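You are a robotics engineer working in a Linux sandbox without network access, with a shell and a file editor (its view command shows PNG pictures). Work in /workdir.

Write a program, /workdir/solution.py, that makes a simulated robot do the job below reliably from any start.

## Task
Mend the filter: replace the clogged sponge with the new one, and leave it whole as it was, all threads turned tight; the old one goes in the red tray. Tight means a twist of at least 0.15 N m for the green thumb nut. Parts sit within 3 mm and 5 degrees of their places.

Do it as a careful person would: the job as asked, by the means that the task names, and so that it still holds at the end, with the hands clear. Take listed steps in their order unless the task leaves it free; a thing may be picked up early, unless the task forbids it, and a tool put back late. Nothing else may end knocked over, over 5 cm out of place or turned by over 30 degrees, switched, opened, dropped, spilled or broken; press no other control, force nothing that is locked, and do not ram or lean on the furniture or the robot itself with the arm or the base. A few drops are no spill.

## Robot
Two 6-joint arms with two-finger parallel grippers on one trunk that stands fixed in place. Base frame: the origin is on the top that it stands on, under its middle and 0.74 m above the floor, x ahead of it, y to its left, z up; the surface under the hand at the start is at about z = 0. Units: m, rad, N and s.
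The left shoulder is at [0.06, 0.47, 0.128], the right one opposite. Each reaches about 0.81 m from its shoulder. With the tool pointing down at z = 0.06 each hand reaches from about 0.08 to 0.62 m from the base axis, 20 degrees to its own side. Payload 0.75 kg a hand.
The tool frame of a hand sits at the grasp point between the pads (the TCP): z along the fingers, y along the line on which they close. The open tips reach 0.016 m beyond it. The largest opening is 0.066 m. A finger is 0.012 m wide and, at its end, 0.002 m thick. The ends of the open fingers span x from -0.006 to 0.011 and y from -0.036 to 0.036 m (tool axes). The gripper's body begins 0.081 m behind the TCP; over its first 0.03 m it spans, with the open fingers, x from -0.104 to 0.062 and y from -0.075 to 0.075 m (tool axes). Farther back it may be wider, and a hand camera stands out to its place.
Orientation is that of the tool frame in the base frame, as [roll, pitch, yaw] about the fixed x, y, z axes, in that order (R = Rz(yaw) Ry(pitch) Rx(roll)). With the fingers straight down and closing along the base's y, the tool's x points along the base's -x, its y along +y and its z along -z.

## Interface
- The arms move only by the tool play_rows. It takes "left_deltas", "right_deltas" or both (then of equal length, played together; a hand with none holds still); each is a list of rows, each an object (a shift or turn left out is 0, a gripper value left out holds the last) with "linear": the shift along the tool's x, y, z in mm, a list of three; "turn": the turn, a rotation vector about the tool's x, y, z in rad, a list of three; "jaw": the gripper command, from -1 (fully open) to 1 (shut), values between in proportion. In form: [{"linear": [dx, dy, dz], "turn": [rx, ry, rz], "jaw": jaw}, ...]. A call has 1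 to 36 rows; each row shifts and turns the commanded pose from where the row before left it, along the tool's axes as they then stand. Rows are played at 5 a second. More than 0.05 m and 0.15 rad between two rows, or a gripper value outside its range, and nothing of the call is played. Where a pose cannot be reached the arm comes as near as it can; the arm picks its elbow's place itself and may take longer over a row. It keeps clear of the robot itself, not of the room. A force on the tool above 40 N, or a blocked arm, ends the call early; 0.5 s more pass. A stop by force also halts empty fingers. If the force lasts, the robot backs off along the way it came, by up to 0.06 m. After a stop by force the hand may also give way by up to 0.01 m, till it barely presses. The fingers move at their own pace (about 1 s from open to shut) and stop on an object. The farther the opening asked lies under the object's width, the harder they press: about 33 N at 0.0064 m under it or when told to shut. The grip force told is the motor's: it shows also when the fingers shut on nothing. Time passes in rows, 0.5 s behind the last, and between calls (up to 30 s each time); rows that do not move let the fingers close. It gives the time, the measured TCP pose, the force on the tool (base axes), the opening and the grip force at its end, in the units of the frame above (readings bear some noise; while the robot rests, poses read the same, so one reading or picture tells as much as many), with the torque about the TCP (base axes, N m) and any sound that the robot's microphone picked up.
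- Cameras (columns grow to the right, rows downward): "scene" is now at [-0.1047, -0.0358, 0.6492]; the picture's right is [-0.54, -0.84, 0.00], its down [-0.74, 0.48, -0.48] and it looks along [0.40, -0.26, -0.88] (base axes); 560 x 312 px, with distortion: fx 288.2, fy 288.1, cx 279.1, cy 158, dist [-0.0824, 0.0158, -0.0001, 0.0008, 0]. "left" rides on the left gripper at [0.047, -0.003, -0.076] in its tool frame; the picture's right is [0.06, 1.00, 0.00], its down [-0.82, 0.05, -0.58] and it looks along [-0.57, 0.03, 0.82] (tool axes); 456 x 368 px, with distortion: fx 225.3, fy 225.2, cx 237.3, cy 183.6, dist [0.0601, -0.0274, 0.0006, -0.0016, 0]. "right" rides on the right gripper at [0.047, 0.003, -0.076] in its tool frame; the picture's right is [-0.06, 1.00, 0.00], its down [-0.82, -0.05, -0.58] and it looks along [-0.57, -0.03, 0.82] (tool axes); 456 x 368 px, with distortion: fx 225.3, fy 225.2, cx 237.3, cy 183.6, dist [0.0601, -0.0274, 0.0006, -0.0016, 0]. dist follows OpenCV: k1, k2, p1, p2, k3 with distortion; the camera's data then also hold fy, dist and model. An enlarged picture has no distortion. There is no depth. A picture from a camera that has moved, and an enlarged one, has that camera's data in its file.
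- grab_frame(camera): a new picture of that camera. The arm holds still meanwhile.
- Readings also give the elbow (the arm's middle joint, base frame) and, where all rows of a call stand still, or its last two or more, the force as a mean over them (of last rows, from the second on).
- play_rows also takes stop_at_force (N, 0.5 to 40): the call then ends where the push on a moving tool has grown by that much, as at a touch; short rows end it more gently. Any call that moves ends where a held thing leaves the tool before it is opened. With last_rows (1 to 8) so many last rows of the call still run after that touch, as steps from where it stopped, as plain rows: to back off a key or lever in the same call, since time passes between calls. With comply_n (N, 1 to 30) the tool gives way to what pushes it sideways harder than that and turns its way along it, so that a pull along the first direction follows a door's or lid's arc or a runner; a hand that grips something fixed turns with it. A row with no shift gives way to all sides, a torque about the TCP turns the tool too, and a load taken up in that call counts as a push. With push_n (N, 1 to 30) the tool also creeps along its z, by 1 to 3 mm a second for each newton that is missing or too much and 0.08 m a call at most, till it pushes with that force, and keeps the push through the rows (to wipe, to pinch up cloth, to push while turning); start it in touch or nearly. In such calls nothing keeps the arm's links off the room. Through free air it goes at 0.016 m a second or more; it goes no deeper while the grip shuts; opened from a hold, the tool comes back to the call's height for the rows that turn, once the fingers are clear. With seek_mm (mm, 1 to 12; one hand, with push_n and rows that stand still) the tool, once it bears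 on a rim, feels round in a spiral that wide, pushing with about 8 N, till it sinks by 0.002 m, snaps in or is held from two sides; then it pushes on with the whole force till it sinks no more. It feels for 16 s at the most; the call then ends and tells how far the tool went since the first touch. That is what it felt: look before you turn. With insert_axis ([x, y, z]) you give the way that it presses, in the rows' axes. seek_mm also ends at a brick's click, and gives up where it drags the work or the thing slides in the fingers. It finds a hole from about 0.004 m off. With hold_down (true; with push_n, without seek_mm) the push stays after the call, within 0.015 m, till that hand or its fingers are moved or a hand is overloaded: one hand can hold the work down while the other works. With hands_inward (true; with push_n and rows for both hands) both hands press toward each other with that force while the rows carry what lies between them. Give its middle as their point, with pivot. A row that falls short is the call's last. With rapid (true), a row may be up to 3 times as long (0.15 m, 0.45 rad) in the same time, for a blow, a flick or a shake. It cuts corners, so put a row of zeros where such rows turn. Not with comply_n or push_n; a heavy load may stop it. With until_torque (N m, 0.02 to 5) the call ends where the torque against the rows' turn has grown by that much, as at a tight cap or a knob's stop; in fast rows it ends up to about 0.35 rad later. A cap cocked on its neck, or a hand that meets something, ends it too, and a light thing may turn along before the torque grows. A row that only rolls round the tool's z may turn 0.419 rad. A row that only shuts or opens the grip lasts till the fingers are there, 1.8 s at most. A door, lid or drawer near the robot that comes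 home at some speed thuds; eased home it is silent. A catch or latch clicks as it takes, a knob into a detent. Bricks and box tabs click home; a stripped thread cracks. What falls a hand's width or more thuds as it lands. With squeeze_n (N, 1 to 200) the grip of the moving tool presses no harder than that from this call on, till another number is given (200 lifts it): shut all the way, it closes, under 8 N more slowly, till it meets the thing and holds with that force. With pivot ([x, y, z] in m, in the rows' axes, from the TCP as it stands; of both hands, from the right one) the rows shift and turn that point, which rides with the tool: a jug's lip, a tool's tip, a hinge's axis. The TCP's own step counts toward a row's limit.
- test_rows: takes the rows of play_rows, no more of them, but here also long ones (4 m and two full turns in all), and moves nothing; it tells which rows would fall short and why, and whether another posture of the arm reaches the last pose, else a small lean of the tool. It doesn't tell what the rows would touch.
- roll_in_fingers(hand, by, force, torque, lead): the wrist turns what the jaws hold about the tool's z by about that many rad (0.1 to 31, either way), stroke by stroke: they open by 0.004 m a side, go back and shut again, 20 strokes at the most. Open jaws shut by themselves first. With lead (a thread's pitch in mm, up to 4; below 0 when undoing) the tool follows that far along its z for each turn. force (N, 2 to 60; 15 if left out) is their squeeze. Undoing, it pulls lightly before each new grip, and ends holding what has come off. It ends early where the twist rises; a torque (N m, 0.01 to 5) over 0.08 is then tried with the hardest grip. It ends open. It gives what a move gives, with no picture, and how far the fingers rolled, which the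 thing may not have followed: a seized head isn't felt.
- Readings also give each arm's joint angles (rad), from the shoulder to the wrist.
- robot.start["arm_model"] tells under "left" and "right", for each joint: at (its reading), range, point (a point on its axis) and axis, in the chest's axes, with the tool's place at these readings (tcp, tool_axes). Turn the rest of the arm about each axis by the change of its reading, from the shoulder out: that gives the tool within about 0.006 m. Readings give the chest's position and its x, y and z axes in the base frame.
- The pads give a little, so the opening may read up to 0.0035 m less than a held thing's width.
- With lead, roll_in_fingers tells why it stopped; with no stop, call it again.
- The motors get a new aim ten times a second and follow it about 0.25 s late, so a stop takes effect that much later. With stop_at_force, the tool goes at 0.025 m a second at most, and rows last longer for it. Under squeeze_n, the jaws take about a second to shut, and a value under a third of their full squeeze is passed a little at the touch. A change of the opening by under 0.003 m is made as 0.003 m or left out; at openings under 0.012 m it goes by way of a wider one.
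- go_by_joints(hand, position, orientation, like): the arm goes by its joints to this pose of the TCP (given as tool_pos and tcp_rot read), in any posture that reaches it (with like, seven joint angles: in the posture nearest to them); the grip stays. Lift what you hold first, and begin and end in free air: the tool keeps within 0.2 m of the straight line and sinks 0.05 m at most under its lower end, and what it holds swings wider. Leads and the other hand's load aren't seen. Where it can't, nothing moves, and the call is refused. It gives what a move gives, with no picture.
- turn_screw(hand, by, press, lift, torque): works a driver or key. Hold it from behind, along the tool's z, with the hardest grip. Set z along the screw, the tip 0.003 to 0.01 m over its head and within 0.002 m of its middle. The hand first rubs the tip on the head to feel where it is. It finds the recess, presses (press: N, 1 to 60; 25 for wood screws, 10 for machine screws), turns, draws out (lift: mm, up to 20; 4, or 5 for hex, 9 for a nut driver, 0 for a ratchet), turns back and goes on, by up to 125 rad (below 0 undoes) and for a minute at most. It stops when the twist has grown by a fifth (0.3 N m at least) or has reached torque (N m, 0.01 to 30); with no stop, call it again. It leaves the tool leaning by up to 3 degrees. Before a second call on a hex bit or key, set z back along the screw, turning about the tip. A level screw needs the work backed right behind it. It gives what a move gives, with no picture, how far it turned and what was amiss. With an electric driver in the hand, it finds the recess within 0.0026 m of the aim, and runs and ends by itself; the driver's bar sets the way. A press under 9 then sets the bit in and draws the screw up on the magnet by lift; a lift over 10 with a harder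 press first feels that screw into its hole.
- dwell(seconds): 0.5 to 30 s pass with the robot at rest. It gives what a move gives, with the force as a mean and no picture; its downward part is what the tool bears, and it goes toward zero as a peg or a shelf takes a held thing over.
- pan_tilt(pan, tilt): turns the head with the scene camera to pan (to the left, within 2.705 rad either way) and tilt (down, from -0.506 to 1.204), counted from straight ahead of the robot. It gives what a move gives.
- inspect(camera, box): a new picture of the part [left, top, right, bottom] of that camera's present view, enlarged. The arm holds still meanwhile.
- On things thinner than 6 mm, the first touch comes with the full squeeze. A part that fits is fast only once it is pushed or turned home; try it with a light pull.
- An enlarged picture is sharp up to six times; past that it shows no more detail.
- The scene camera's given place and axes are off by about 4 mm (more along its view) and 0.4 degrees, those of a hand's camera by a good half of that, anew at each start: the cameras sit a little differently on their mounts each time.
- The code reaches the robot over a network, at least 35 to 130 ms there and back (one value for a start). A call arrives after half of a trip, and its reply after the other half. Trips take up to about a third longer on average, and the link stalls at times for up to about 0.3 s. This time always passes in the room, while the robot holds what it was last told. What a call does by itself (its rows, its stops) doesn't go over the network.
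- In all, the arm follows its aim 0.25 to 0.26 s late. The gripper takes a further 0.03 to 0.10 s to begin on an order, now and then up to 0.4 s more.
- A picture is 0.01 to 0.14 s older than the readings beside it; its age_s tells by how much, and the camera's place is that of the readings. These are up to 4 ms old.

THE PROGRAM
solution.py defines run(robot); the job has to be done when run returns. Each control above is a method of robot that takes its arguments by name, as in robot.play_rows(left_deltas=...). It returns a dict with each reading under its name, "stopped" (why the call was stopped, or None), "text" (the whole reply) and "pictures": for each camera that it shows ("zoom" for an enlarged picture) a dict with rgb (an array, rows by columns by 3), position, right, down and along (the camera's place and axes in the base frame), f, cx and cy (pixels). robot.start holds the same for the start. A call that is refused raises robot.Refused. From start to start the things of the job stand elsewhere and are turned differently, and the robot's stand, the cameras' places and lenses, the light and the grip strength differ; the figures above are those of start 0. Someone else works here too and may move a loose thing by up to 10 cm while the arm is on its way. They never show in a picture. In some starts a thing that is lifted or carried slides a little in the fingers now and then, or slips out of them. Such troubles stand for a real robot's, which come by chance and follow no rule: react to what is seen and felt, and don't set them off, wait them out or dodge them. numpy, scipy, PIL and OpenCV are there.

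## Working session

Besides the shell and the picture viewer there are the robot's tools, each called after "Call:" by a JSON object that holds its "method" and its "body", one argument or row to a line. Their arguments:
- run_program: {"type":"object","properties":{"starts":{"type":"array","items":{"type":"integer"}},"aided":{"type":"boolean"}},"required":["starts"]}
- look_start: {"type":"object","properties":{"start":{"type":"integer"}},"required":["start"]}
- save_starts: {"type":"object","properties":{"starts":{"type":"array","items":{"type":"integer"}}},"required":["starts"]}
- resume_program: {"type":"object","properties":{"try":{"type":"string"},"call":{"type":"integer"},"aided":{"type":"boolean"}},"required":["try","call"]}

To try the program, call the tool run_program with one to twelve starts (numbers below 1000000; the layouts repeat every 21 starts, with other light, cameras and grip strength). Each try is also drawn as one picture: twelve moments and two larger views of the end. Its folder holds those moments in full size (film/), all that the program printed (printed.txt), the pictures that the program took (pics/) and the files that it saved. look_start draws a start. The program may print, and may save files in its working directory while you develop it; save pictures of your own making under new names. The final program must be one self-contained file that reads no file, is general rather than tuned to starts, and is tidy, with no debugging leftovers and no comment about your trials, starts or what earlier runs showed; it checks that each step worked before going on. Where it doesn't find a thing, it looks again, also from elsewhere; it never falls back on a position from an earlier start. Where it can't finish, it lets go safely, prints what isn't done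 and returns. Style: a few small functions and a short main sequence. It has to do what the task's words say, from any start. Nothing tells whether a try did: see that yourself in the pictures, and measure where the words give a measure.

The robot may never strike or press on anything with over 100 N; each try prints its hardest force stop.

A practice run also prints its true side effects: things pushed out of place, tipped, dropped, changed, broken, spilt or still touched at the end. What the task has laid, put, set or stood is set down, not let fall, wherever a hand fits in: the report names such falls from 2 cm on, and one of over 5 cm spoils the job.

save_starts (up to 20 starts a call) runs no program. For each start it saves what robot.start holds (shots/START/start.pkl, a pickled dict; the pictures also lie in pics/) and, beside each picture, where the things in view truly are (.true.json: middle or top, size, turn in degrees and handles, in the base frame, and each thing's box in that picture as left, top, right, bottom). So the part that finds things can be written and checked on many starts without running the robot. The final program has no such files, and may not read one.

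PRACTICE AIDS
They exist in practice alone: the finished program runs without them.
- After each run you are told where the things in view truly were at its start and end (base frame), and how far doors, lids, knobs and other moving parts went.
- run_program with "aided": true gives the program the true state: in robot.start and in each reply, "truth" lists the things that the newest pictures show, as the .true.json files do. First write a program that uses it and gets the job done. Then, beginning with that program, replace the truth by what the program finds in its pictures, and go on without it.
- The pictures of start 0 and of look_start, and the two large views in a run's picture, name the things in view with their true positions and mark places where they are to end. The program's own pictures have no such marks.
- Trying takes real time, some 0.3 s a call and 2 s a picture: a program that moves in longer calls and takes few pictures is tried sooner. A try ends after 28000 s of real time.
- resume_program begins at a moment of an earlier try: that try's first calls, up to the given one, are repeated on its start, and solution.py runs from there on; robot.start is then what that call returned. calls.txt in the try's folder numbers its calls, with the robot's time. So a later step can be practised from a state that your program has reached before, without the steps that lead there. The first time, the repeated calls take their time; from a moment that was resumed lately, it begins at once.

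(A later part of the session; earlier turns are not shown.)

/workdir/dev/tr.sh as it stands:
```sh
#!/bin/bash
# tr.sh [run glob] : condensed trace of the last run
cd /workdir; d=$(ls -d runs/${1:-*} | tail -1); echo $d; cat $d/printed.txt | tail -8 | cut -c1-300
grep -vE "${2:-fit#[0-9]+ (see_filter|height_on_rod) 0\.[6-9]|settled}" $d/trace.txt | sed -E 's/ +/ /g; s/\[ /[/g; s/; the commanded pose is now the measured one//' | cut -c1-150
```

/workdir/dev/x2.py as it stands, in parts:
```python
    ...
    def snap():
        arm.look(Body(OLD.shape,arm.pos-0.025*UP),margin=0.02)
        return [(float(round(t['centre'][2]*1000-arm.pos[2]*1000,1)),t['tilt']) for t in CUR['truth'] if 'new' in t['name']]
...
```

```bash
cd /workdir; dev/tr.sh 034_start19 "zzz" | sed -n '/STEP 11/,$p' | sed -n '/slip_on/,$p' | grep -vE "bear|see_filter" | head -40; for s in 4 12 13 16 17 18; do sed -n '/STEP 11/,$p' runs/034_start$s/trace.txt | grep -E "lowered|pull|snap" | sed -E 's/ +/ /g; s/\[ /[/g' | awk '/snap/{s=1;next} {print} s{exit}' | sed -E 's/.*pos \[([^]]*)\] F \[([^]]*)\].*/\1 \2/' | awk 'NR==1{x=$1;y=$2;z=$3} {printf "(%.1f %.1f %.1f|%.0f %.0f) ",$1-x,$2-y,$3-z,$5,$6}'; echo; done
```

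```text
 610 slip_on right [133.9 -85.8 161. ] 1.4 t=943/1304
 612 fit#265 best_fit 0.86 moved [0.3 0.1 0.1] lean [-0. 0.4] foot [134.8 -85.2 205.7]
 612 load [8.6 -0.2 33.6] [-14.6 0.1] 0.0166 33.0
 612 TRUTH filsta[132, -89, 86]y-91t0 outpip[133, -87, 230]y-65t1
 614 settled [-0. -0.6 0. ]
 615 fit#268 best_fit 0.84 moved [-0.2 0.2 -0.2] lean [0.2 0.1] foot [133.5 -87.1 189.8]
 615 load [8.6 -0. 33.7] [-14.7 0.1] 0.0166 32.6
 615 TRUTH filsta[132, -89, 86]y-91t0 outpip[132, -89, 214]y-65t0
 618 settled [-0.1 -0.4 0.3]
 620 lowered [0.5 0. -1.5] pos [134.4 -86.9 200.6] F [-0.4 1.1 2.3] tz 0.01
 621 pull right -7.7 pos [133.9 -87.4 196.6] F [0.2 7. 14.7] tz 0.01
 622 pull right 4.7 pos [134.2 -86.7 196.5] F [0.2 2.7 12.7] tz -0.05
 623 pull right 2.7 pos [134.2 -86.5 196.6] F [-1.9 0.8 8.8] tz -0.01
 624 pull right -7.2 pos [134.2 -87. 196.4] F [0.1 4.8 12.3] tz -0.02
 625 pull right -3.7 pos [134.3 -87.6 196.4] F [0. 4.6 14.8] tz 0.0
 626 pull right -7.2 pos [133.7 -88.5 196. ] F [0.6 8. 18.4] tz 0.0
 627 pull right -3.6 pos [133.4 -89.6 194.7] F [0. 8.4 27.3] tz 0.02
 628 pull right 5.3 pos [133.5 -89.5 194.6] F [-0.9 -0.2 21.9] tz -0.01
 629 pull right -5.1 pos [133.6 -89.3 194.3] F [-0.1 -0.6 26.7] tz -0.04
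 630 pull right -4.3 pos [133.6 -89.2 194.2] F [-2.5 0.9 32.9] tz -0.03
 631 pull right 12.0 pos [133.7 -89. 194.4] F [-3.2 -6.1 18.7] tz -0.04
 632 pull right 12.0 pos [135. -85.1 195.6] F [-1.5 -6.2 8. ] tz -0.03
 635 fit#273 height_on_rod 0.93 moved [-0. -0.2 1.8] lean [0.1 -0.2] foot [133. -86.3 162.3]
 635 seat 161.2
 635 TRUTH filsta[132, -89, 86]y-92t0 outpip[132, -89, 187]y-80t0
 637 leave t=971/1351
 641 END t=980/1356
(0.0 0.0 0.0|2 3) (-0.3 -1.1 -4.4|5 9) (-0.1 -0.6 -4.7|12 20) (0.1 -0.3 -4.7|8 17) (-0.1 -0.6 -4.8|11 22) (-0.1 -1.0 -6.0|13 27) 
(0.0 0.0 0.0|1 4) (-0.1 -1.3 -4.0|2 6) (0.0 -1.0 -4.3|5 12) (0.0 -1.1 -4.5|6 16) (0.2 -1.2 -5.3|10 26) 
(0.0 0.0 0.0|0 4) (0.1 0.1 -1.9|3 12) (-0.1 0.0 -2.0|4 16) (-0.6 -0.4 -2.6|10 20) 
(0.0 0.0 0.0|1 3) (0.1 -0.8 -2.5|5 11) (-0.2 -0.8 -2.8|6 12) (-0.6 -1.8 -3.9|7 18) (-0.8 -2.1 -4.5|10 25) 
(0.0 0.0 0.0|2 4) (0.1 0.0 -2.3|1 12) (-0.1 -0.1 -2.5|5 17) (-0.7 -0.5 -3.6|12 24) 
(0.0 0.0 0.0|2 3) (-0.8 -1.4 -5.2|4 7) (0.1 -0.5 -5.7|8 14) (0.4 -0.1 -5.8|3 10) (0.1 -0.7 -5.7|9 15) (-0.1 -1.2 -6.8|10 21) 
```

```bash
cd /workdir; cat > dev/push.sh <<'EOF'
sed -n '/STEP 11/,$p' $1/trace.txt | grep -E "lowered|pull|snap|pinch" | sed -E 's/ +/ /g; s/\[ /[/g' | sed -E 's/.*snap.*/SNAP/; s/.*(lowered|pull|pinch).*pos \[([^]]*)\] F \[([^]]*)\].*/\1 \2 \3/' | awk '/SNAP/{printf "SNAP ";next} /lowered|pinch/{x=$2;y=$3;z=$4;printf "\n%s %.1f: ",$1,z} {printf "(%.1f %.1f %.1f|%.0f %.0f) ",$2-x,$3-y,$4-z,$6,$7}'; echo
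EOF
bash dev/push.sh runs/034_start15 | tail -2; for s in 15 19 4 13; do sed -n '/STEP 0/,/STEP 1/p' runs/034_start$s/trace.txt | grep -B3 "pop" | grep pull | tail -2 | sed -E 's/ +/ /g' | cut -c1-100; done; ls runs/034_start19/state*
```

```text
pinch 35.2: (0.0 0.0 0.0|-4 1) 
lowered 202.3: (0.0 0.0 0.0|-2 4) (-0.4 0.9 -5.1|-4 6) (0.3 0.1 -5.7|-8 13) (0.4 -0.2 -5.9|-6 14) (0.4 -0.3 -5.9|-2 9) (0.3 -0.1 -6.0|-9 16) (0.2 0.4 -6.0|-12 20) SNAP (-0.4 1.7 -6.2|-11 28) (-0.4 1.8 -6.2|-5 15) (-0.7 1.6 -6.2|-1 5) 
 62 pull right -6.1 pos [131.4 85.2 89.5] F [ 4.6 19.3 9.4] tz 0.13
 63 pull left 5 pos [121.8 92. 196.9] F [ -2.7 2.1 -12.3] tz -0.02
 72 pull left -5.3 pos [141.7 -80. 90. ] F [ 0.6 3.2 19.5] tz -0.01
 73 pull left 7.0 pos [142.5 -82.2 95.7] F [5.5 7.7 3.6] tz -0.03
 78 pull left -6.0 pos [134.9 -52.7 90.3] F [-1.6 1.3 19.9] tz 0.06
 79 pull left 6.4 pos [136.2 -54.8 94.6] F [ 0. 12.3 6.4] tz 0.17
 59 pull right 5 pos [176.8 -68.2 195.5] F [-1.9 0.3 -3.2] tz -0.04
 60 pull right 5 pos [177. -68.3 195.8] F [ -1.5 -3.5 -10.2] tz -0.02
runs/034_start19/state14.pkl
runs/034_start19/state230.pkl
runs/034_start19/state250.pkl
runs/034_start19/state268.pkl
runs/034_start19/state284.pkl
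runs/034_start19/state333.pkl
runs/034_start19/state359.pkl
runs/034_start19/state389.pkl
runs/034_start19/state418.pkl
runs/034_start19/state442.pkl
runs/034_start19/state601.pkl
runs/034_start19/state99.pkl
```

```bash
cd /workdir; ls; ls src dev; wc -l src/*.py; cat dev/mk.sh; cat src/a_head.py
```

```text
__pycache__
dev
pics
runs
shots
solution.py
src
start0
dev:
c_arm_old.py
e0.py
e1.py
e2.py
e3.py
e4.py
fake.py
hook.py
lib0.py
mk.sh
mont.py
off.py
old
push.sh
scores.py
show.py
sub.py
sum.py
t1.py
t10.py
t11.py
t12.py
t13.py
t14.py
t15.py
t16.py
t17.py
t18.py
t2.py
t3.py
t4.py
t5.py
t6.py
t7.py
t8.py
t9.py
tr.sh
vis0.py
x0.py
x1.py
x2.py
x3.py
x4.py
x5.py

src:
a_head.py
b_vision.py
c_scene.py
d_arm.py
e_plan.py
f_bench.py
g_skills.py
h_main.py
   94 src/a_head.py
  288 src/b_vision.py
  103 src/c_scene.py
  202 src/d_arm.py
   83 src/e_plan.py
  224 src/f_bench.py
  302 src/g_skills.py
  146 src/h_main.py
 1442 total
#!/bin/bash
# mk.sh [extra files]: development build; mk.sh final: the program alone
cd /workdir
if [ "$1" = final ]; then cat src/[a-y]_*.py > solution.py; else cat src/[a-y]_*.py dev/hook.py "$@" > solution.py; fi
python3 -m py_compile solution.py && wc -l solution.py
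"""Replace the clogged sponge of the filter and put the filter together again."""
import itertools
import re

import cv2
import numpy as np
from scipy.spatial.distance import cdist
from scipy.spatial.transform import Rotation

MM = 0.001
UP = np.array([0.0, 0.0, 1.0])


class Trouble(Exception):
    """A step that could not be finished."""


def needed(thing, complaint):
    if thing is None:
        raise Trouble(complaint)
    return thing


def unit(v):
    return v / np.maximum(np.linalg.norm(v, axis=-1, keepdims=True), 1e-12)


def turn(vector):
    return cv2.Rodrigues(np.asarray(vector, float))[0]


def turn_of(matrix):
    return Rotation.from_matrix(matrix).as_rotvec()


def swing(a, b):
    """The smallest rotation that takes direction a to direction b."""
    axis = np.cross(a, b)
    if np.linalg.norm(axis) < 1e-9:
        axis = 1e-9 * unit(np.cross(a, [0.3, 1, 0.1]))
    return turn(unit(axis) * np.arctan2(np.linalg.norm(axis), a @ b))


def angle(a, b):
    return np.degrees(np.arccos(np.clip(a @ b, -1, 1)))


# ---------------------------------------------------------------- shapes

def tint(*rgb):
    """A colour as a direction in log RGB, where a camera's cast and exposure cancel across an edge."""
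    return unit(np.log(rgb) - np.log(rgb).mean())


PALE, DARK = np.zeros(3), -unit(np.ones(3))
GREEN, ORANGE, BROWN, BLUE = tint(30, 130, 85), tint(220, 120, 20), tint(110, 75, 35), tint(40, 130, 220)


def drums(*rows):
    """Coaxial cylinders given as (radius, bottom, top, tint) in mm."""
    return [(radius * MM, low * MM, high * MM, colour) for radius, low, high, colour in rows]


def basket(colour):
    return drums((28, 0, 26, colour), (25, 26, 26.05, DARK), (11, 26, 26.1, colour), (9, 26, 26.15, DARK))


def ring(radius, height, hole, colour):
    return drums((radius, 0, height, colour), (hole, height, height + 0.1, DARK))


class Part:
    """A part of the filter: how high it sits, how high and with what leans of the hand it is pinched, and how wide it is there (mm, degrees)."""

    def __init__(self, name, shape, seat, pinch, leans, width):
        self.name, self.shape, self.leans = name, shape, leans
        self.seat, self.pinch, self.width = seat * MM, pinch * MM, width * MM
        self.height = max(high for _, _, high, _ in shape)

    def raised(self, by):
        return [(radius, low + by, high + by, colour) for radius, low, high, colour in self.shape]


OLD = Part("clogged sponge", ring(28, 35, 9, BROWN), 46, 13, (45, 55, 15), 56)
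NEW = Part("new sponge", ring(28, 35, 9, BLUE), 46, 25, (45, 55, 15), 56)
WHITE = Part("white basket", basket(PALE), 81, 15, (15, 30, 45), 56)
CARBON = Part("orange basket", basket(ORANGE), 107, 15, (15, 30, 45), 56)
COVER = Part("cover", ring(29, 10, 9, DARK), 133, 8, (15, 30), 58)
NUT = Part("thumb nut", ring(17, 14, 7.1, GREEN), 143, 9, (0, 15), 35)
PIPE = Part("outlet pipe", drums((11, 0, 12, PALE), (9, 16, 50, PALE), (6, 50, 50.1, DARK)), 161, 24, (15, 30), 18)
SPONGES = OLD, NEW
STAND = drums((54, 0, 7, DARK), (28, 20, 46, GREEN), (7.9, 46, 143, GREEN), (6.8, 143, 160, GREEN), (6.3, 160, 170.5, GREEN), (4.4, 172, 172.1, DARK))
GRAVEL_TOP, THREAD_TOP, ROD_TOP = 46 * MM, 153 * MM, 172 * MM
```

```bash
cd /workdir; cat src/d_arm.py src/e_plan.py
```

```text
# ---------------------------------------------------------------- an arm

WIDEST = 0.066
HINGES = np.eye(3)[[2, 1, 1, 2, 1, 2]]
LINKS = np.array([[0, 0, 0], [0.06, 0, 0.3], [0, 0, 0], [0, 0, 0.3], [0, 0, 0], [0, 0, 0.2]])
STIFFNESS = np.array([43, 265, 227, 10, 37, 10])  # N m a radian
LOWEST, HIGHEST = np.array([[-2.6, -1.6, 0.45, -2.8, 0.3, -2.8], [2.6, 1.15, 2.9, 2.8, 2.12, 2.8]])
# Balls (x, y, z, radius in mm) that cover the gripper with its camera, and one finger from its inner face outward.
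HAND = np.array([(44, 9, -92, 23), (44, -9, -92, 23), (40, 0, -120, 25), (0, 0, -104, 24), (0, 32, -104, 25), (0, -32, -104, 25),
                 (0, 58, -102, 23), (0, -58, -102, 23), (-42, 0, -120, 24), (-88, 0, -112, 32), (0, 0, -150, 42)])
FINGER = np.array([(2, 4, 10, 6), (2, 11, -3, 10), (2, 18, -21, 14), (0, 25, -45, 17), (0, 25, -70, 19)])


class Arm:
    """One arm. It moves in spite of its joints' friction and learns by sight how far their readings are off."""

    def __init__(self, robot, side):
        self.robot, self.side = robot, side
        self.shoulder = np.add(robot.start["arm_model"][side]["point"][1], robot.start["chest position"])
        self.offsets, self.anchor = np.zeros(6), np.zeros(2)
        self.doubt = np.diag(np.r_[np.radians([0.8, 0.8, 0.8, 2, 2, 2]), 0, 0] ** 2)
        self.snapped = False
        self.read(robot.start)
        self.aim = self.resting_aim()
        self.part = self.load = None
        self.calibrated = self.surveyed = False
        self.first_picture, self.first_pose = robot.start["pictures"][side], self.told
        self.mount_error = np.zeros(3)

    def chain(self, q):
        """The tool's place and axes, and each joint's place and axis."""
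        pos, axes, pivots, hinges = self.shoulder, np.eye(3), [], []
        for amount, hinge, link in zip(q, HINGES, LINKS):
            pivots.append(pos)
            hinges.append(axes @ hinge)
            axes = axes @ turn(hinge * amount)
            pos = pos + axes @ link
        return pos, axes, np.array(pivots), np.array(hinges)

    def joints_for(self, pos, axes):
        """Joint angles for a tool pose, with the elbow up and the wrist bent down."""
        wrist = pos - axes @ LINKS[5] - self.shoulder
        span, upper, fore = np.linalg.norm([wrist, LINKS[1], LINKS[3]], axis=1)
        heading, dip = np.arctan2(wrist[1], wrist[0]), np.arccos(wrist[2] / span)
        above, below = [np.arccos(np.clip((span ** 2 + a * a - b * b) / (2 * span * a), -1, 1)) for a, b in ((upper, fore), (fore, upper))]
        rest = turn([0, -dip - below, 0]) @ turn([0, 0, -heading]) @ axes
        crank = np.arctan2(LINKS[1, 0], LINKS[1, 2])
        return np.array([heading, dip - above - crank, above + below + crank,
                         np.arctan2(rest[1, 2], rest[0, 2]), np.arccos(np.clip(rest[2, 2], -1, 1)), np.arctan2(rest[2, 1], -rest[2, 0])])

    def reaches(self, q):
        return ((q > LOWEST) & (q < HIGHEST)).all()

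    def balls(self, q, load=None):
        """Balls that cover the arm and a load in its hand."""
        pos, axes, pivots, _ = self.chain(q)
        finger = FINGER * MM + [0, WIDEST / 2, 0, 0]
        local = np.vstack([HAND * MM, finger, finger * [1, -1, 1, 1]] + ([balls(load.skin())] if load else []))
        links = np.vstack([np.linspace(pivots[1], pivots[2], 6)[2:-1], np.linspace(pivots[2], pivots[4], 8)])
        return np.vstack([np.column_stack([local[:, :3] @ axes.T + pos, local[:, 3]]), balls(links, 0.045)])

    def friction(self, q):
        """How far each joint trails its command while it moves, and how far gravity pulls it."""
        out = np.linalg.norm((self.chain(q)[2][4] - self.shoulder)[:2])
        return np.array([3.3, 4 + 33 * out, 7.3, 3.5, 4.8, 3.3]) * MM, np.array([0, 62 * out, -30 * out, 0, 20 * out, 0]) * MM

    def resting_aim(self):
        return self.chain(self.q - self.offsets - self.friction(self.q)[1])[:2]

    def read(self, reply):
        name, self.reply = self.side + "_", reply
        self.snapped |= "snap" in reply["text"]
        self.told = np.array(reply[name + "tool_pos"]), Rotation.from_euler("xyz", reply[name + "tcp_rot"]).as_matrix()
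        self.opening, self.squeeze = reply[name + "gripper_width"], reply[name + "grip_force"]
        self.bearing, self.twist = reply[name + "ft_force"][2], reply[name + "torque"][2]
        self.q = self.joints_for(*self.told) + self.offsets
        self.pos, self.axes = self.chain(self.q)[:2]
        return reply

    def play(self, rows, **options):
        """Play rows. Tells whether all were played."""
        stopped = self.read(self.robot.play_rows(**{self.side + "_deltas": rows}, **options))["stopped"]
        if stopped:
            self.aim = self.told if "measured" in stopped else self.resting_aim()
        return not stopped

    def follow(self, poses, **options):
        """Command these poses, one a row. A sponge that springs in the fingers, or one touch that is only the joints' friction, is no reason to stop."""
        touches = 0
        while poses:
            rows, aims, done = [], [self.aim], 36
            for pos, axes in poses[:done]:
                shift, rotation = (pos - self.aim[0]) @ self.aim[1], turn_of(self.aim[1].T @ axes)
                share = 1 / max(1, np.linalg.norm(shift) / 0.048, np.linalg.norm(rotation) / 0.145)
                rows.append({"linear": (share * shift / MM).tolist(), "turn": (share * rotation).tolist()})
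                self.aim = self.aim[0] + self.aim[1] @ (share * shift), self.aim[1] @ turn(share * rotation)
                aims.append(self.aim)
            if not self.play(rows, **options):
                why = self.reply["stopped"]
                done = int(re.search(r"row (\d+)|$", why)[1] or len(rows))
                if "row's line" in why:
                    (start, _), (end, axes) = aims[done - 1:done + 1]
                    way, touches = unit(end - start), touches + 1
                    self.aim = start + way * (way @ (self.told[0] - start)), axes
                if not ("left the tool" in why and self.part in SPONGES or "row's line" in why and touches == 1 and self.bearing < 8):
                    raise Trouble(f"the {self.side} arm was {why}")
                done = min(done, len(poses) - 1) or 1
            poses = poses[done:]

    def travel(self, path, free=True, **options):
        """Go along joint angles, each joint's command leading it by its friction. In free air the lead is taken back at the end."""
        commands, ways = [], np.zeros(6)
        for before, q in zip(path, path[1:]):
            ways = np.where(np.abs(q - before) > MM / len(path), np.sign(q - before), ways)
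            trail, pull = self.friction(q)
            commands.append(q - self.offsets - pull + ways * trail)
        commands += [commands[-1], commands[-1] - ways * trail] if free else []
        self.follow([self.chain(q)[:2] for q in commands], **options)
        if free:
            pos, axes = self.chain(path[-1] - self.offsets)[:2]
            self.aim = self.aim[0] + 0.6 * np.clip(self.told[0] - pos, -0.01, 0.01), turn(0.6 * turn_of(self.told[1] @ axes.T)) @ self.aim[1]

    def move(self, pos, axes=None, step=0.012, **options):
        """Go straight to a pose nearby."""
        rotation = np.zeros(3) if axes is None else turn_of(self.axes.T @ axes)
        count = int(1 + max(np.linalg.norm(pos - self.pos) / step, np.linalg.norm(rotation) / 0.06))
        shares = np.linspace(0, 1, count + 1)
        self.travel([self.joints_for(self.pos + share * (pos - self.pos), self.axes @ turn(share * rotation)) for share in shares], **options)

    def settle(self, pos, axes, within=MM):
        """Go to a pose nearby and correct until the readings agree with it."""
        for _ in range(5):
            if np.linalg.norm(self.pos - pos) > within:
                self.move(pos, axes, step=0.008)
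        if np.linalg.norm(self.pos - pos) > 4 * MM:
            raise Trouble(f"the {self.side} hand did not get to its place")

    def pull(self, force, line):
        """Strain the joints so that the tool pulls upward with that much more force, keeping to the upright line through a pose."""
        pivots, hinges = self.chain(self.q)[2:]
        strayed = self.q - self.joints_for(np.r_[line[0][:2], self.pos[2]], line[1])
        start, torques = self.joints_for(*self.aim), force * np.cross(hinges, self.pos - pivots)[:, 2]
        self.follow([self.chain(q)[:2] for q in between(self, [start, start + torques / STIFFNESS - 0.7 * strayed])[1:]])

    def bear(self, force, line=None):
        """Bear down with about this force on what the tool holds."""
        line = line or (self.pos, self.axes)
        for _ in range(10):
            if abs(self.bearing - force) > 2.5:
                self.pull(np.clip(self.bearing - force, -8, 12), line)

    def roll(self, by, pace=0.41, **options):
        """Turn the wrist alone. Tells whether it went all the way."""
        count = int(abs(by) / pace) + 1
        self.aim = self.aim[0], self.aim[1] @ turn([0, 0, by])
        rows = [{"turn": [0, 0, by / count]}] * count
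        return all(self.play(rows[first:first + 36], **options) for first in range(0, count, 36))

    def grip(self, squeeze):
        self.play([{"jaw": 1}], squeeze_n=squeeze)

    def open(self, width=WIDEST, **options):
        self.play([{"jaw": 1 - 2 * width / WIDEST}], **options)

    def carried(self):
        """The load, in the base frame."""
        return self.load.moved(self.pos, self.axes, about=np.zeros(3))

    def fingers(self):
        return Fingers(self.pos, self.axes, self.opening)

    def view(self, picture, taken_at):
        """A picture that was taken at a pose as it was read, with the camera where it truly is now."""
        rotation = self.axes @ taken_at[1].T
        return View(picture, rotation, self.pos - rotation @ taken_at[0] + self.axes @ self.mount_error)

    def look(self, *bodies, margin=0.012):
        """A picture from the hand, enlarged on the bodies if any are given."""
        if not bodies:
            return self.view(self.robot.grab_frame(camera=self.side)["pictures"][self.side], self.told)
        box = frame_around(self.view(self.first_picture, self.first_pose), np.vstack([body.skin(margin) for body in bodies]))
        return self.view(self.robot.inspect(camera=self.side, box=box)["pictures"]["zoom"], self.told)

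    def calibrate(self):
        """Find how the camera truly sits from where the open fingers appear."""
        seen = fit(self.look(), self.fingers(), reach=0.008, lean=0.1)
        if seen.score > 0.6:
            self.mount_error, self.calibrated = (self.pos - seen.foot) @ self.axes, True

    def learn(self, stand):
        """Correct the joint offsets, and the anchor where the stand is taken to be, from a sight of it upright on the table."""
        pivots, hinges = self.chain(self.q)[2:]
        middle, height = stand.middle(), (stand.middle() - stand.foot) @ stand.axis
        slopes = np.block([[np.cross(hinges, middle - pivots).T, -np.eye(3, 2)], [np.cross(hinges, stand.axis).T[:2], np.zeros((2, 2))]])
        miss = np.r_[np.r_[self.anchor, height] - middle, -stand.axis[:2]]
        self.doubt[:6, :6] += np.eye(6) * 0.001 ** 2
        gain = self.doubt @ slopes.T @ np.linalg.inv(slopes @ self.doubt @ slopes.T + np.diag([MM] * 3 + [0.008] * 2) ** 2)
        self.doubt -= gain @ slopes @ self.doubt
        self.offsets, self.anchor = np.split(np.r_[self.offsets, self.anchor] + gain @ miss, [6])
        self.read(self.reply)


# ---------------------------------------------------------------- planning

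DOWNWARD = np.diag([-1.0, 1, -1])
PAD = np.array([2.5, 0, 10]) * MM  # the middle of the fingertips, in the tool's axes
HEADINGS = np.radians(np.arange(0, 360, 10))


def held(point, height, lean, shape=()):
    """A thing in the tool's axes with this height of it at the point; it is upright when the fingers lean so far from straight down."""
    axis = -np.array([np.sin(np.radians(lean)), 0, np.cos(np.radians(lean))])
    return Body(shape, point - height * axis, axis)


def pose_for(hold, foot, heading, up=UP):
    """The tool's place and axes at which a thing so held stands upright on this foot, the fingers leaning toward the heading.

    A thing that lies is taken from above, whatever the heading.
    """
    heading = heading if up[2] > 0.5 else np.arctan2(up[1], up[0])
    axes = swing(UP, up) @ turn([0, 0, heading]) @ swing(DOWNWARD @ hold.axis, UP) @ DOWNWARD
    return foot - axes @ hold.foot, axes


def room(arm, q, obstacles, load=None):
    """How far each of the arm's balls keeps from the obstacles (first row) and from the table (second row)."""
    own = arm.balls(q, load)
    return np.array([(cdist(own[:, :3], obstacles[:, :3]) - obstacles[:, 3]).min(1), own[:, 2] + 0.01]) - own[:, 3]


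def strain(q):
    return abs(q[3]) + 0.5 * abs(q[5]) + 3 * max(0, 0.7 - q[4]) + 3 * max(0, 0.8 - q[2])


def best_way(arm, holds, feet, obstacles, back=0.0, up=UP):
    """The first hold with which the arm reaches all these feet with room to spare, also when drawn back, and its best heading; or None."""
    for least, hold in itertools.product((0.014, 0.006), holds):
        merits = {}
        for heading in HEADINGS:
            poses = [pose_for(hold, foot, heading, up) for foot in feet]
            joints = [arm.joints_for(pos - far * axes[:, 2], axes) for pos, axes in poses for far in {0.0, back}]
            if all(map(arm.reaches, joints)) and np.ptp(joints, axis=0).max() < 1.2:
                aside, below = np.min([room(arm, q, obstacles) for q in joints], axis=(0, 2))
                if below > 0 and aside > least:
                    merits[heading] = min(aside, 0.03) / (1 + 0.3 * max(map(strain, joints)))
        if merits:
            return hold, max(merits, key=merits.get)
    return None


def between(arm, corners):
    """Joint angles from corner to corner, in steps that fit a row."""
    path = [corners[0]]
    for a, b in zip(corners, corners[1:]):
        poses = [arm.chain(q)[:2] for q in np.linspace(a, b, 7)]
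        longest = max(max(np.linalg.norm(p - r) / 0.022, np.linalg.norm(turn_of(s.T @ t)) / 0.08) for (p, s), (r, t) in zip(poses, poses[1:]))
        path += list(np.linspace(a, b, int(6 * longest) + 2)[1:])
    return path


def detours(arm, goal):
    """Ways to a goal to try in turn: straight, over the top, then by chance corners."""
    yield [arm.q, goal]
    ends = [arm.chain(q)[:2] for q in (arm.q, goal)]
    for height in np.arange(0.1, 0.42, 0.04):
        yield [arm.q] + [arm.joints_for(np.r_[pos[:2], max(pos[2], height)], axes) for pos, axes in ends] + [goal]
    dice = np.random.default_rng(0)
    for spread in np.linspace(0.1, 0.6, 300):
        yield [arm.q] + [q + spread * dice.normal([0, -0.5, 0, 0, 0, 0], [1, 1, 1, 0.3, 0.5, 0.3]) for q in (arm.q, goal)] + [goal]


def free_path(arm, goal, obstacles):
    """Joint angles that lead to the goal clear of the obstacles, or None."""
    at_ends = np.minimum(*[room(arm, q, obstacles, arm.load) for q in (arm.q, goal)])
    for margin in (0.035, 0.015):
        needed = np.minimum(margin, at_ends - 0.2 * np.abs(at_ends) - 2 * MM)
        for corners in detours(arm, goal):
            if all(map(arm.reaches, corners[1:-1])):
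                path = between(arm, corners)
                if all((room(arm, q, obstacles, arm.load) > needed).all() for q in path):
                    return path
    return None
```

```bash
cd /workdir; cat src/f_bench.py src/h_main.py
```

```text
# ---------------------------------------------------------------- the bench

SEEN = 0.45  # a fit with a lower score has not found its thing
MAST = np.vstack([balls(np.linspace([0, 0, 0.02], [-0.17, 0, 0.6], 25), 0.035), frame_of_balls([0, 0], 0, (-0.03, 0.03), (-0.03, 0.03), 0, 0.015)])
ARM_BASE = np.vstack([balls(Body(drums((100, 0, 25, DARK), (55, 25, 130, DARK)), [0, 0, 0]).skin()),
                      balls(np.linspace([-0.08, 0, 0.02], [-0.17, 0, 0.02], 5), 0.045)])


class Head:
    """The camera on the head."""

    def __init__(self, robot):
        self.robot, self.whole = robot, None

    def look(self, *bodies, margin=0.012):
        """A picture, enlarged on the bodies if any are given."""
        if not bodies:
            self.whole = View(self.robot.grab_frame(camera="scene")["pictures"]["scene"])
            return self.whole
        box = frame_around(self.whole, np.vstack([body.skin(margin) for body in bodies]))
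        return View(self.robot.inspect(camera="scene", box=box)["pictures"]["zoom"])


class Bench:
    """The robot's head and arms, the working arm first, and what they have seen on the table."""

    def __init__(self, robot):
        self.robot, self.head = robot, Head(robot)
        self.arms = [Arm(robot, "right"), Arm(robot, "left")]
        self.fixed = np.vstack([MAST] + [ARM_BASE + np.r_[arm.shoulder[:2], 0, 0] for arm in self.arms])
        self.place = self.tray = self.spots = None
        self.stacked = {part: part.seat for part in (OLD, WHITE, CARBON, COVER, NUT, PIPE)}
        self.loose = {}

    def shape(self, parts):
        return STAND + [drum for part in parts for drum in part.raised(self.stacked[part])]

    def filter(self):
        return Body(self.shape(self.stacked), self.place)

    def body(self, part):
        return Body(part.shape, self.place + self.stacked[part] * UP) if part in self.stacked else self.loose[part]

    def furniture(self, but=None, bare_rod=False):
        """Balls that cover all that is on the table, but for one loose part or for the parts on the rod."""
        bodies = [body for part, body in self.loose.items() if part is not but]
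        if self.place is not None:
            bodies.append(Body(STAND, self.place) if bare_rod else self.filter())
        rim = [frame_of_balls(*self.tray, *np.outer(TRAY_SIZE, [-0.48, 0.48]), 0.022, 0.008)] if self.tray else []
        return np.vstack([self.fixed] + rim + [balls(body.skin()) for body in bodies])

    def obstacles(self, arm=None, but=None, bare_rod=False):
        return np.vstack([self.furniture(but, bare_rod)] + [other.balls(other.q, other.load) for other in self.arms if other is not arm])

    def screens(self):
        return [arm.fingers() for arm in self.arms] + [arm.carried() for arm in self.arms if arm.load]

    def go(self, arm, pos, axes):
        """Take the arm to a pose by a way that is clear."""
        arm.travel(needed(free_path(arm, arm.joints_for(pos, axes), self.obstacles(arm)), f"the {arm.side} arm has no free way"))

    def rest(self, *arms):
        """Take the arms out of the way."""
        for arm in arms:
            pos = arm.shoulder + [0.2, 0, 0.25]
            if np.linalg.norm(arm.pos - pos) > 0.03:
                self.go(arm, pos, DOWNWARD)


# ---------------------------------------------------------------- finding things

IN_VIEW = np.array([-0.078, 0, 0.104])  # a point in the middle of a hand camera's view, in the tool's axes


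def cameras(bench):
    """Cameras that look at the table, from one place after another."""
    bench.rest(*bench.arms)
    for pan, tilt in ((-0.3, 1.1), (0.4, 1.1), (-0.9, 1.0)):
        bench.robot.pan_tilt(pan=pan, tilt=tilt)
        yield bench.head
    for arm in bench.arms:
        side = np.sign(arm.shoulder[1])
        for pos, heading in (([0.3, 0.25 * side, 0.34], -2.3 * side), ([0.15, 0.25 * side, 0.34], -0.9 * side)):
            bench.go(arm, np.array(pos), turn([0, 0, heading]) @ DOWNWARD)
            yield arm
        bench.rest(arm)


def seek(bench, name, finder):
    """What the finder sees with the first camera that shows it."""
    for camera in cameras(bench):
        found = finder(camera)
        if found is not None:
            return found
    raise Trouble(f"the {name} is nowhere to be seen")


def search(bench, camera, shape, may_lie=False):
    """A body of this shape where the camera shows one on the table, or None."""
    screens, fits = bench.screens() + ([] if bench.place is None else [bench.filter()]), []
    places = likely_places(camera.look(), Body(shape, [0, 0, 0]), bench.obstacles())
    for place in (place for place in places[:4] if place.score > 0.7 * places[0].score):
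        view = camera.look(place, margin=0.035)
        fits.append(fit(view, place, screens, reach=0.015, height=0.004, lean=0.5))
        if may_lie and fits[-1].score < 0.75:
            fits += [fit(view, guess, screens, reach=0.025, height=0.004, lean=5) for guess in toppled(place)]
    seen = max(fits, key=lambda seen: seen.score, default=None)
    if seen is None or seen.score < SEEN + 0.05:
        return None
    if not seen.lies():
        return Body(shape, seen.middle() * [1, 1, 0])
    return Body(shape, np.r_[seen.foot[:2], shape[0][0]], unit(seen.axis * [1, 1, 0]))


def find_filter(bench):
    bench.place = None
    bench.place = seek(bench, "filter", lambda camera: search(bench, camera, bench.shape(bench.stacked))).foot
    bench.spots = bare_spots(bench.head.whole)


def find_part(bench, part):
    """Find a part anew, be it on the rod or on the table."""
    def on_rod_or_table(camera):
        stand = bench.filter()
        if abs(part.seat - max([GRAVEL_TOP] + [other.seat + other.height for other in bench.stacked])) < 5 * MM:
            camera.look()
            height = height_on_rod(camera.look(stand, margin=0.03), stand, part, bench.screens(), np.arange(part.seat, ROD_TOP, 3 * MM), 10)
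            if height is not None:
                return Body(part.shape, stand.at(height if height > part.seat + 4 * MM or part is NUT else part.seat))
        return search(bench, camera, part.shape, may_lie=True) or search(bench, camera, untinted(part.shape), may_lie=True)

    body = seek(bench, part.name, on_rod_or_table)
    if on_rod(body.foot):
        bench.stacked[part] = body.foot[2]
    else:
        bench.loose[part] = Body(part.shape, body.foot, body.axis)


def on_rod(foot):
    return foot[2] > 0.035


def height_on_rod(view, stand, part, screens, heights, degrees):
    """How high the part sits straight on the rod, near one of these heights; None if it is not seen so."""
    screens = screens + [stand]
    guess = best_of(view, [Body(part.shape, stand.at(height), stand.axis) for height in heights], screens, 1.0)
    seen = fit(view, guess, screens, reach=0.003, lean=1.5)
    if seen.score < SEEN or angle(seen.axis, stand.axis) > degrees:
        return None
    return np.linalg.lstsq(np.column_stack([stand.axis, view.eye - seen.middle()]), seen.foot - stand.foot, rcond=None)[0][0]


def see_filter(bench, view):
    """The stand as the picture shows it. The discs lie loosely on the rod, so they only help to find it."""
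    whole = fit(view, bench.filter(), bench.screens(), reach=0.008, height=0.002, lean=1)
    if whole.score < SEEN:
        raise Trouble("the filter is not seen where it stood")
    discs = [Body(part.shape, whole.at(height), whole.axis) for part, height in bench.stacked.items() if part not in (NUT, PIPE)]
    core = Body(bench.shape([part for part in bench.stacked if part is PIPE]), whole.foot, whole.axis)
    nut = [Body(NUT.shape, whole.at(bench.stacked[NUT]), whole.axis)] if NUT in bench.stacked else []
    stand = fit(view, core, bench.screens() + discs + nut, reach=0.002, lean=0.5)
    bench.place = stand.at(0.1) * [1, 1, 0]
    return stand


def see_part(bench, arm, part):
    """The part, on the rod or on the table, as the hand's camera shows it."""
    if part in bench.stacked:
        stand = see_filter(bench, arm.look(bench.filter()))
        return Body(part.shape, stand.at(bench.stacked[part]), stand.axis)
    guess = bench.loose[part]
    guesses = [guess] + [Body(untinted(part.shape), guess.foot, guess.axis)] * (part is OLD)
    view, screens = arm.look(guess, margin=0.022), bench.screens() + [bench.filter()]
    seen = best_fit(view, guesses, screens, reach=0.014, height=0.003, lean=5 if guess.lies() else 1)
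    if seen.score < SEEN + 0.08:
        raise Trouble(f"the {part.name} is not seen where it was")
    axis = seen.axis if guess.lies() else UP
    bench.loose[part] = Body(part.shape, np.r_[seen.foot[:2], guess.foot[2]], axis)
    return Body(part.shape, seen.foot, axis)


def see_load(arm, view):
    """Find how the part lies in the fingers now. Tells whether it was seen there."""
    load = arm.carried()
    seen = best_fit(view, [load.moved(slid * load.axis) for slid in (0, -0.008, 0.008, -0.016)], [arm.fingers()], reach=0.007, lean=4)
    if seen.score > SEEN:
        arm.load = seen.moved(-arm.pos, arm.axes.T, about=arm.pos)
    return seen.score > SEEN


def see_seat(bench, arm, part):
    """Measure how high the topmost part sits. Gives the stand."""
    view = arm.look(bench.filter())
    stand = see_filter(bench, view)
    below = Body(bench.shape([other for other in bench.stacked if other is not part]), stand.foot, stand.axis)
    height = height_on_rod(view, below, part, bench.screens(), bench.stacked[part] + np.arange(-3, 7, 1.5) * MM, 2 if part is PIPE else 5)
    bench.stacked[part] = needed(height, f"the {part.name} is not seen straight on the rod")
    return stand


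def survey(bench, arm):
    """Look at the filter from places far apart, to learn how the arm's readings and its camera are off."""
    obstacles = bench.obstacles(arm)
    poses = [pose_for(held(IN_VIEW, 0.1, lean), bench.place, heading) for lean in (5, 25, 45, 62) for heading in HEADINGS]
    stations = [q for q in (arm.joints_for(*pose) for pose in poses) if arm.reaches(q) and room(arm, q, obstacles).min() > 0.03]
    stations = sorted(stations, key=strain)[:max(12, len(stations) * 2 // 3)]
    arm.anchor = bench.place[:2]
    arm.doubt[6:, 6:] += np.eye(2) * (MM if bench.arms[0].surveyed else 4 * MM) ** 2
    visited, sights = [], 0
    while stations and len(visited) < min(5, sights + 2):
        visited.append(stations.pop(cdist(stations, visited).min(1).argmax() if visited else 0))
        bench.go(arm, *arm.chain(visited[-1])[:2])
        if not arm.calibrated:
            arm.calibrate()
        guess, reach = Body(bench.shape(bench.stacked), np.r_[arm.anchor, 0]), 0.025 if sights < 2 else 0.015
        seen = best_fit(arm.look(guess, margin=reach), tilted(guess, 3.5), bench.screens(), reach=reach, lean=5)
        if seen.score > SEEN + 0.1:
            arm.learn(seen)
            sights += 1
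    if sights < 2 or not arm.calibrated:
        raise Trouble(f"the {arm.side} hand gets no good sight of the filter")
    bench.place, arm.surveyed = np.r_[arm.anchor, 0], True


# ---------------------------------------------------------------- the job

def aside(bench, arm, part):
    """Bare spots of the table, roomy ones near the filter and in easy reach first."""
    things = bench.furniture(part)
    gaps = (cdist(bench.spots + 0.02 * UP, things[:, :3]) - things[:, 3]).min(1)
    reach = np.linalg.norm((bench.spots - arm.shoulder)[:, :2], axis=1)
    cost = np.linalg.norm(bench.spots - bench.place, axis=1) + 6 * np.maximum(0, 0.08 - gaps) + 2 * np.maximum(0, np.abs(reach - 0.36) - 0.13)
    return [bench.spots[k] for k in np.argsort(cost) if gaps[k] > 0.045][:300]


def tray(bench, arm, part):
    """Spots in the tray, from its middle outward."""
    middle, yaw = bench.tray
    return [middle + turn([0, 0, yaw]) @ [x, y, 0.003] for x, y in sorted(square(1, 1) * [0.015, 0.028], key=np.linalg.norm)]


def rod(bench, arm, part):
    """The part's seat on the rod."""
    return [bench.place + part.seat * UP]


def first_way(bench, arm, part, feet, holds=None):
    """The first of these feet that the arm reaches, and its heading there; None if there is none."""
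    ways = ((foot, way_to(bench, arm, part, foot, holds)) for foot in feet)
    return next(((foot, way[1]) for foot, way in ways if way), None)


def bring(bench, part, goal):
    """Bring a part to its goal; where one grip will not do, by way of a spot on the table."""
    able = [arm for arm in bench.arms[:2 if goal is tray else 1] if first_way(bench, arm, part, goal(bench, arm, part))]
    if not able:
        raise Trouble(f"no hand reaches the place for the {part.name}")
    for _ in range(3):
        arm = take(bench, part, able + bench.arms)
        way = arm in able and first_way(bench, arm, part, goal(bench, arm, part), [arm.load])
        if way:
            return (slip_on if goal is rod else set_down)(bench, arm, *way)
        shared = (spot for spot in aside(bench, able[0], part) if way_to(bench, able[0], part, spot, holds_for(part)[:2]))
        way = first_way(bench, arm, part, shared, [arm.load])
        if not way:
            break
        set_down(bench, arm, *way)
    raise Trouble(f"the {part.name} cannot be handed on to its place")


def in_tray(bench):
    """Tells whether the clogged sponge is in the tray, wherever that is now."""
    bench.tray = middle, yaw = seek(bench, "red tray", lambda camera: find_tray(camera.look()))
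    return OLD in bench.loose and (np.abs((bench.loose[OLD].middle() - middle) @ turn([0, 0, yaw]))[:2] < TRAY_SIZE / 2 - 0.015).all()


def put_away(bench, arm):
    """Put down what the hand still holds."""
    if arm.load:
        way = first_way(bench, arm, arm.part, aside(bench, arm, arm.part), [arm.load])
        set_down(bench, arm, *needed(way, f"there is no place to put down the {arm.part.name}"))


def regroup(bench, part):
    """Draw back, empty the hands and see anew where the things are."""
    for arm in bench.arms:
        withdraw(bench, arm)
    bench.stacked.pop(part, None)
    bench.loose.pop(part, None)
    find_filter(bench)
    for arm in bench.arms:
        put_away(bench, arm)
    if part not in bench.loose:
        find_part(bench, part)


def do_step(bench, part, goal):
    for arm, other in itertools.permutations(bench.arms):
        if not arm.surveyed:
            bench.rest(other)
            survey(bench, arm)
    if goal is tray and in_tray(bench):
        return
    if bench.body(part).lies():
        put_away(bench, take(bench, part, bench.arms))
    bring(bench, part, goal)
    if goal is tray and not in_tray(bench):
        raise Trouble("the clogged sponge is not in the tray")


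def persist(bench, part, goal):
    """Do one step, and after a mishap try it again."""
    for attempt in range(10):
        try:
            if attempt:
                regroup(bench, part)
            return do_step(bench, part, goal)
        except Trouble as trouble:
            print(f"Mishap: {trouble}.")
    raise Trouble(f"too many mishaps with the {part.name}")


def nut_room(bench, arm):
    """How well the arm can turn the nut from above."""
    joints = [arm.joints_for(bench.place + height * UP, turn([0, 0, heading]) @ DOWNWARD) for height in (NUT_LEVEL, 0.2) for heading in HEADINGS[::3]]
    if not all(arm.reaches(q * [1, 1, 1, 1, 1, 0]) for q in joints):
        return -1.0
    reach = np.linalg.norm((bench.place - arm.shoulder)[:2])
    return min(0.015, min(room(arm, q, bench.furniture(bare_rod=True)).min() for q in joints)) - 0.02 * abs(reach - 0.3)


def look_round(bench):
    """Find the leaflet, the tray, the filter and the new sponge, and choose the arm that works."""
    for arm in bench.arms:
        arm.travel(between(arm, [arm.q, arm.q - [0, 0.2, 0, 0, 0, 0]]))
    bench.fixed = np.vstack([bench.fixed, seek(bench, "leaflet", lambda camera: find_leaflet(camera.look()))])
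    bench.tray = seek(bench, "red tray", lambda camera: find_tray(camera.look()))
    find_filter(bench)
    bench.loose[NEW] = seek(bench, NEW.name, lambda camera: search(bench, camera, NEW.shape))
    bench.arms = sorted(bench.arms, key=lambda arm: -nut_room(bench, arm))


def leave(bench):
    """Put down what is still held and take the hands away."""
    for arm in bench.arms:
        try:
            withdraw(bench, arm)
            put_away(bench, arm)
            bench.rest(arm)
        except (Trouble, bench.robot.Refused) as trouble:
            print(f"The {arm.side} hand could not be cleared: {trouble}.")


STEPS = ([(part, aside) for part in (PIPE, NUT, COVER, CARBON, WHITE)] + [(OLD, tray)]
         + [(part, rod) for part in (NEW, WHITE, CARBON, COVER, NUT, PIPE)])
WORDS = {aside: "take off the {}", tray: "put the {} in the tray", rod: "fit the {}"}


def run(robot):
    bench, steps = Bench(robot), list(STEPS)
    try:
        look_round(bench)
        while steps:
            persist(bench, *steps[0])
            steps.pop(0)
    except (Trouble, robot.Refused) as trouble:
        print(f"Stopped: {trouble}. Not done: " + ", ".join(WORDS[goal].format(part.name) for part, goal in steps) + ".")
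    leave(bench)
```

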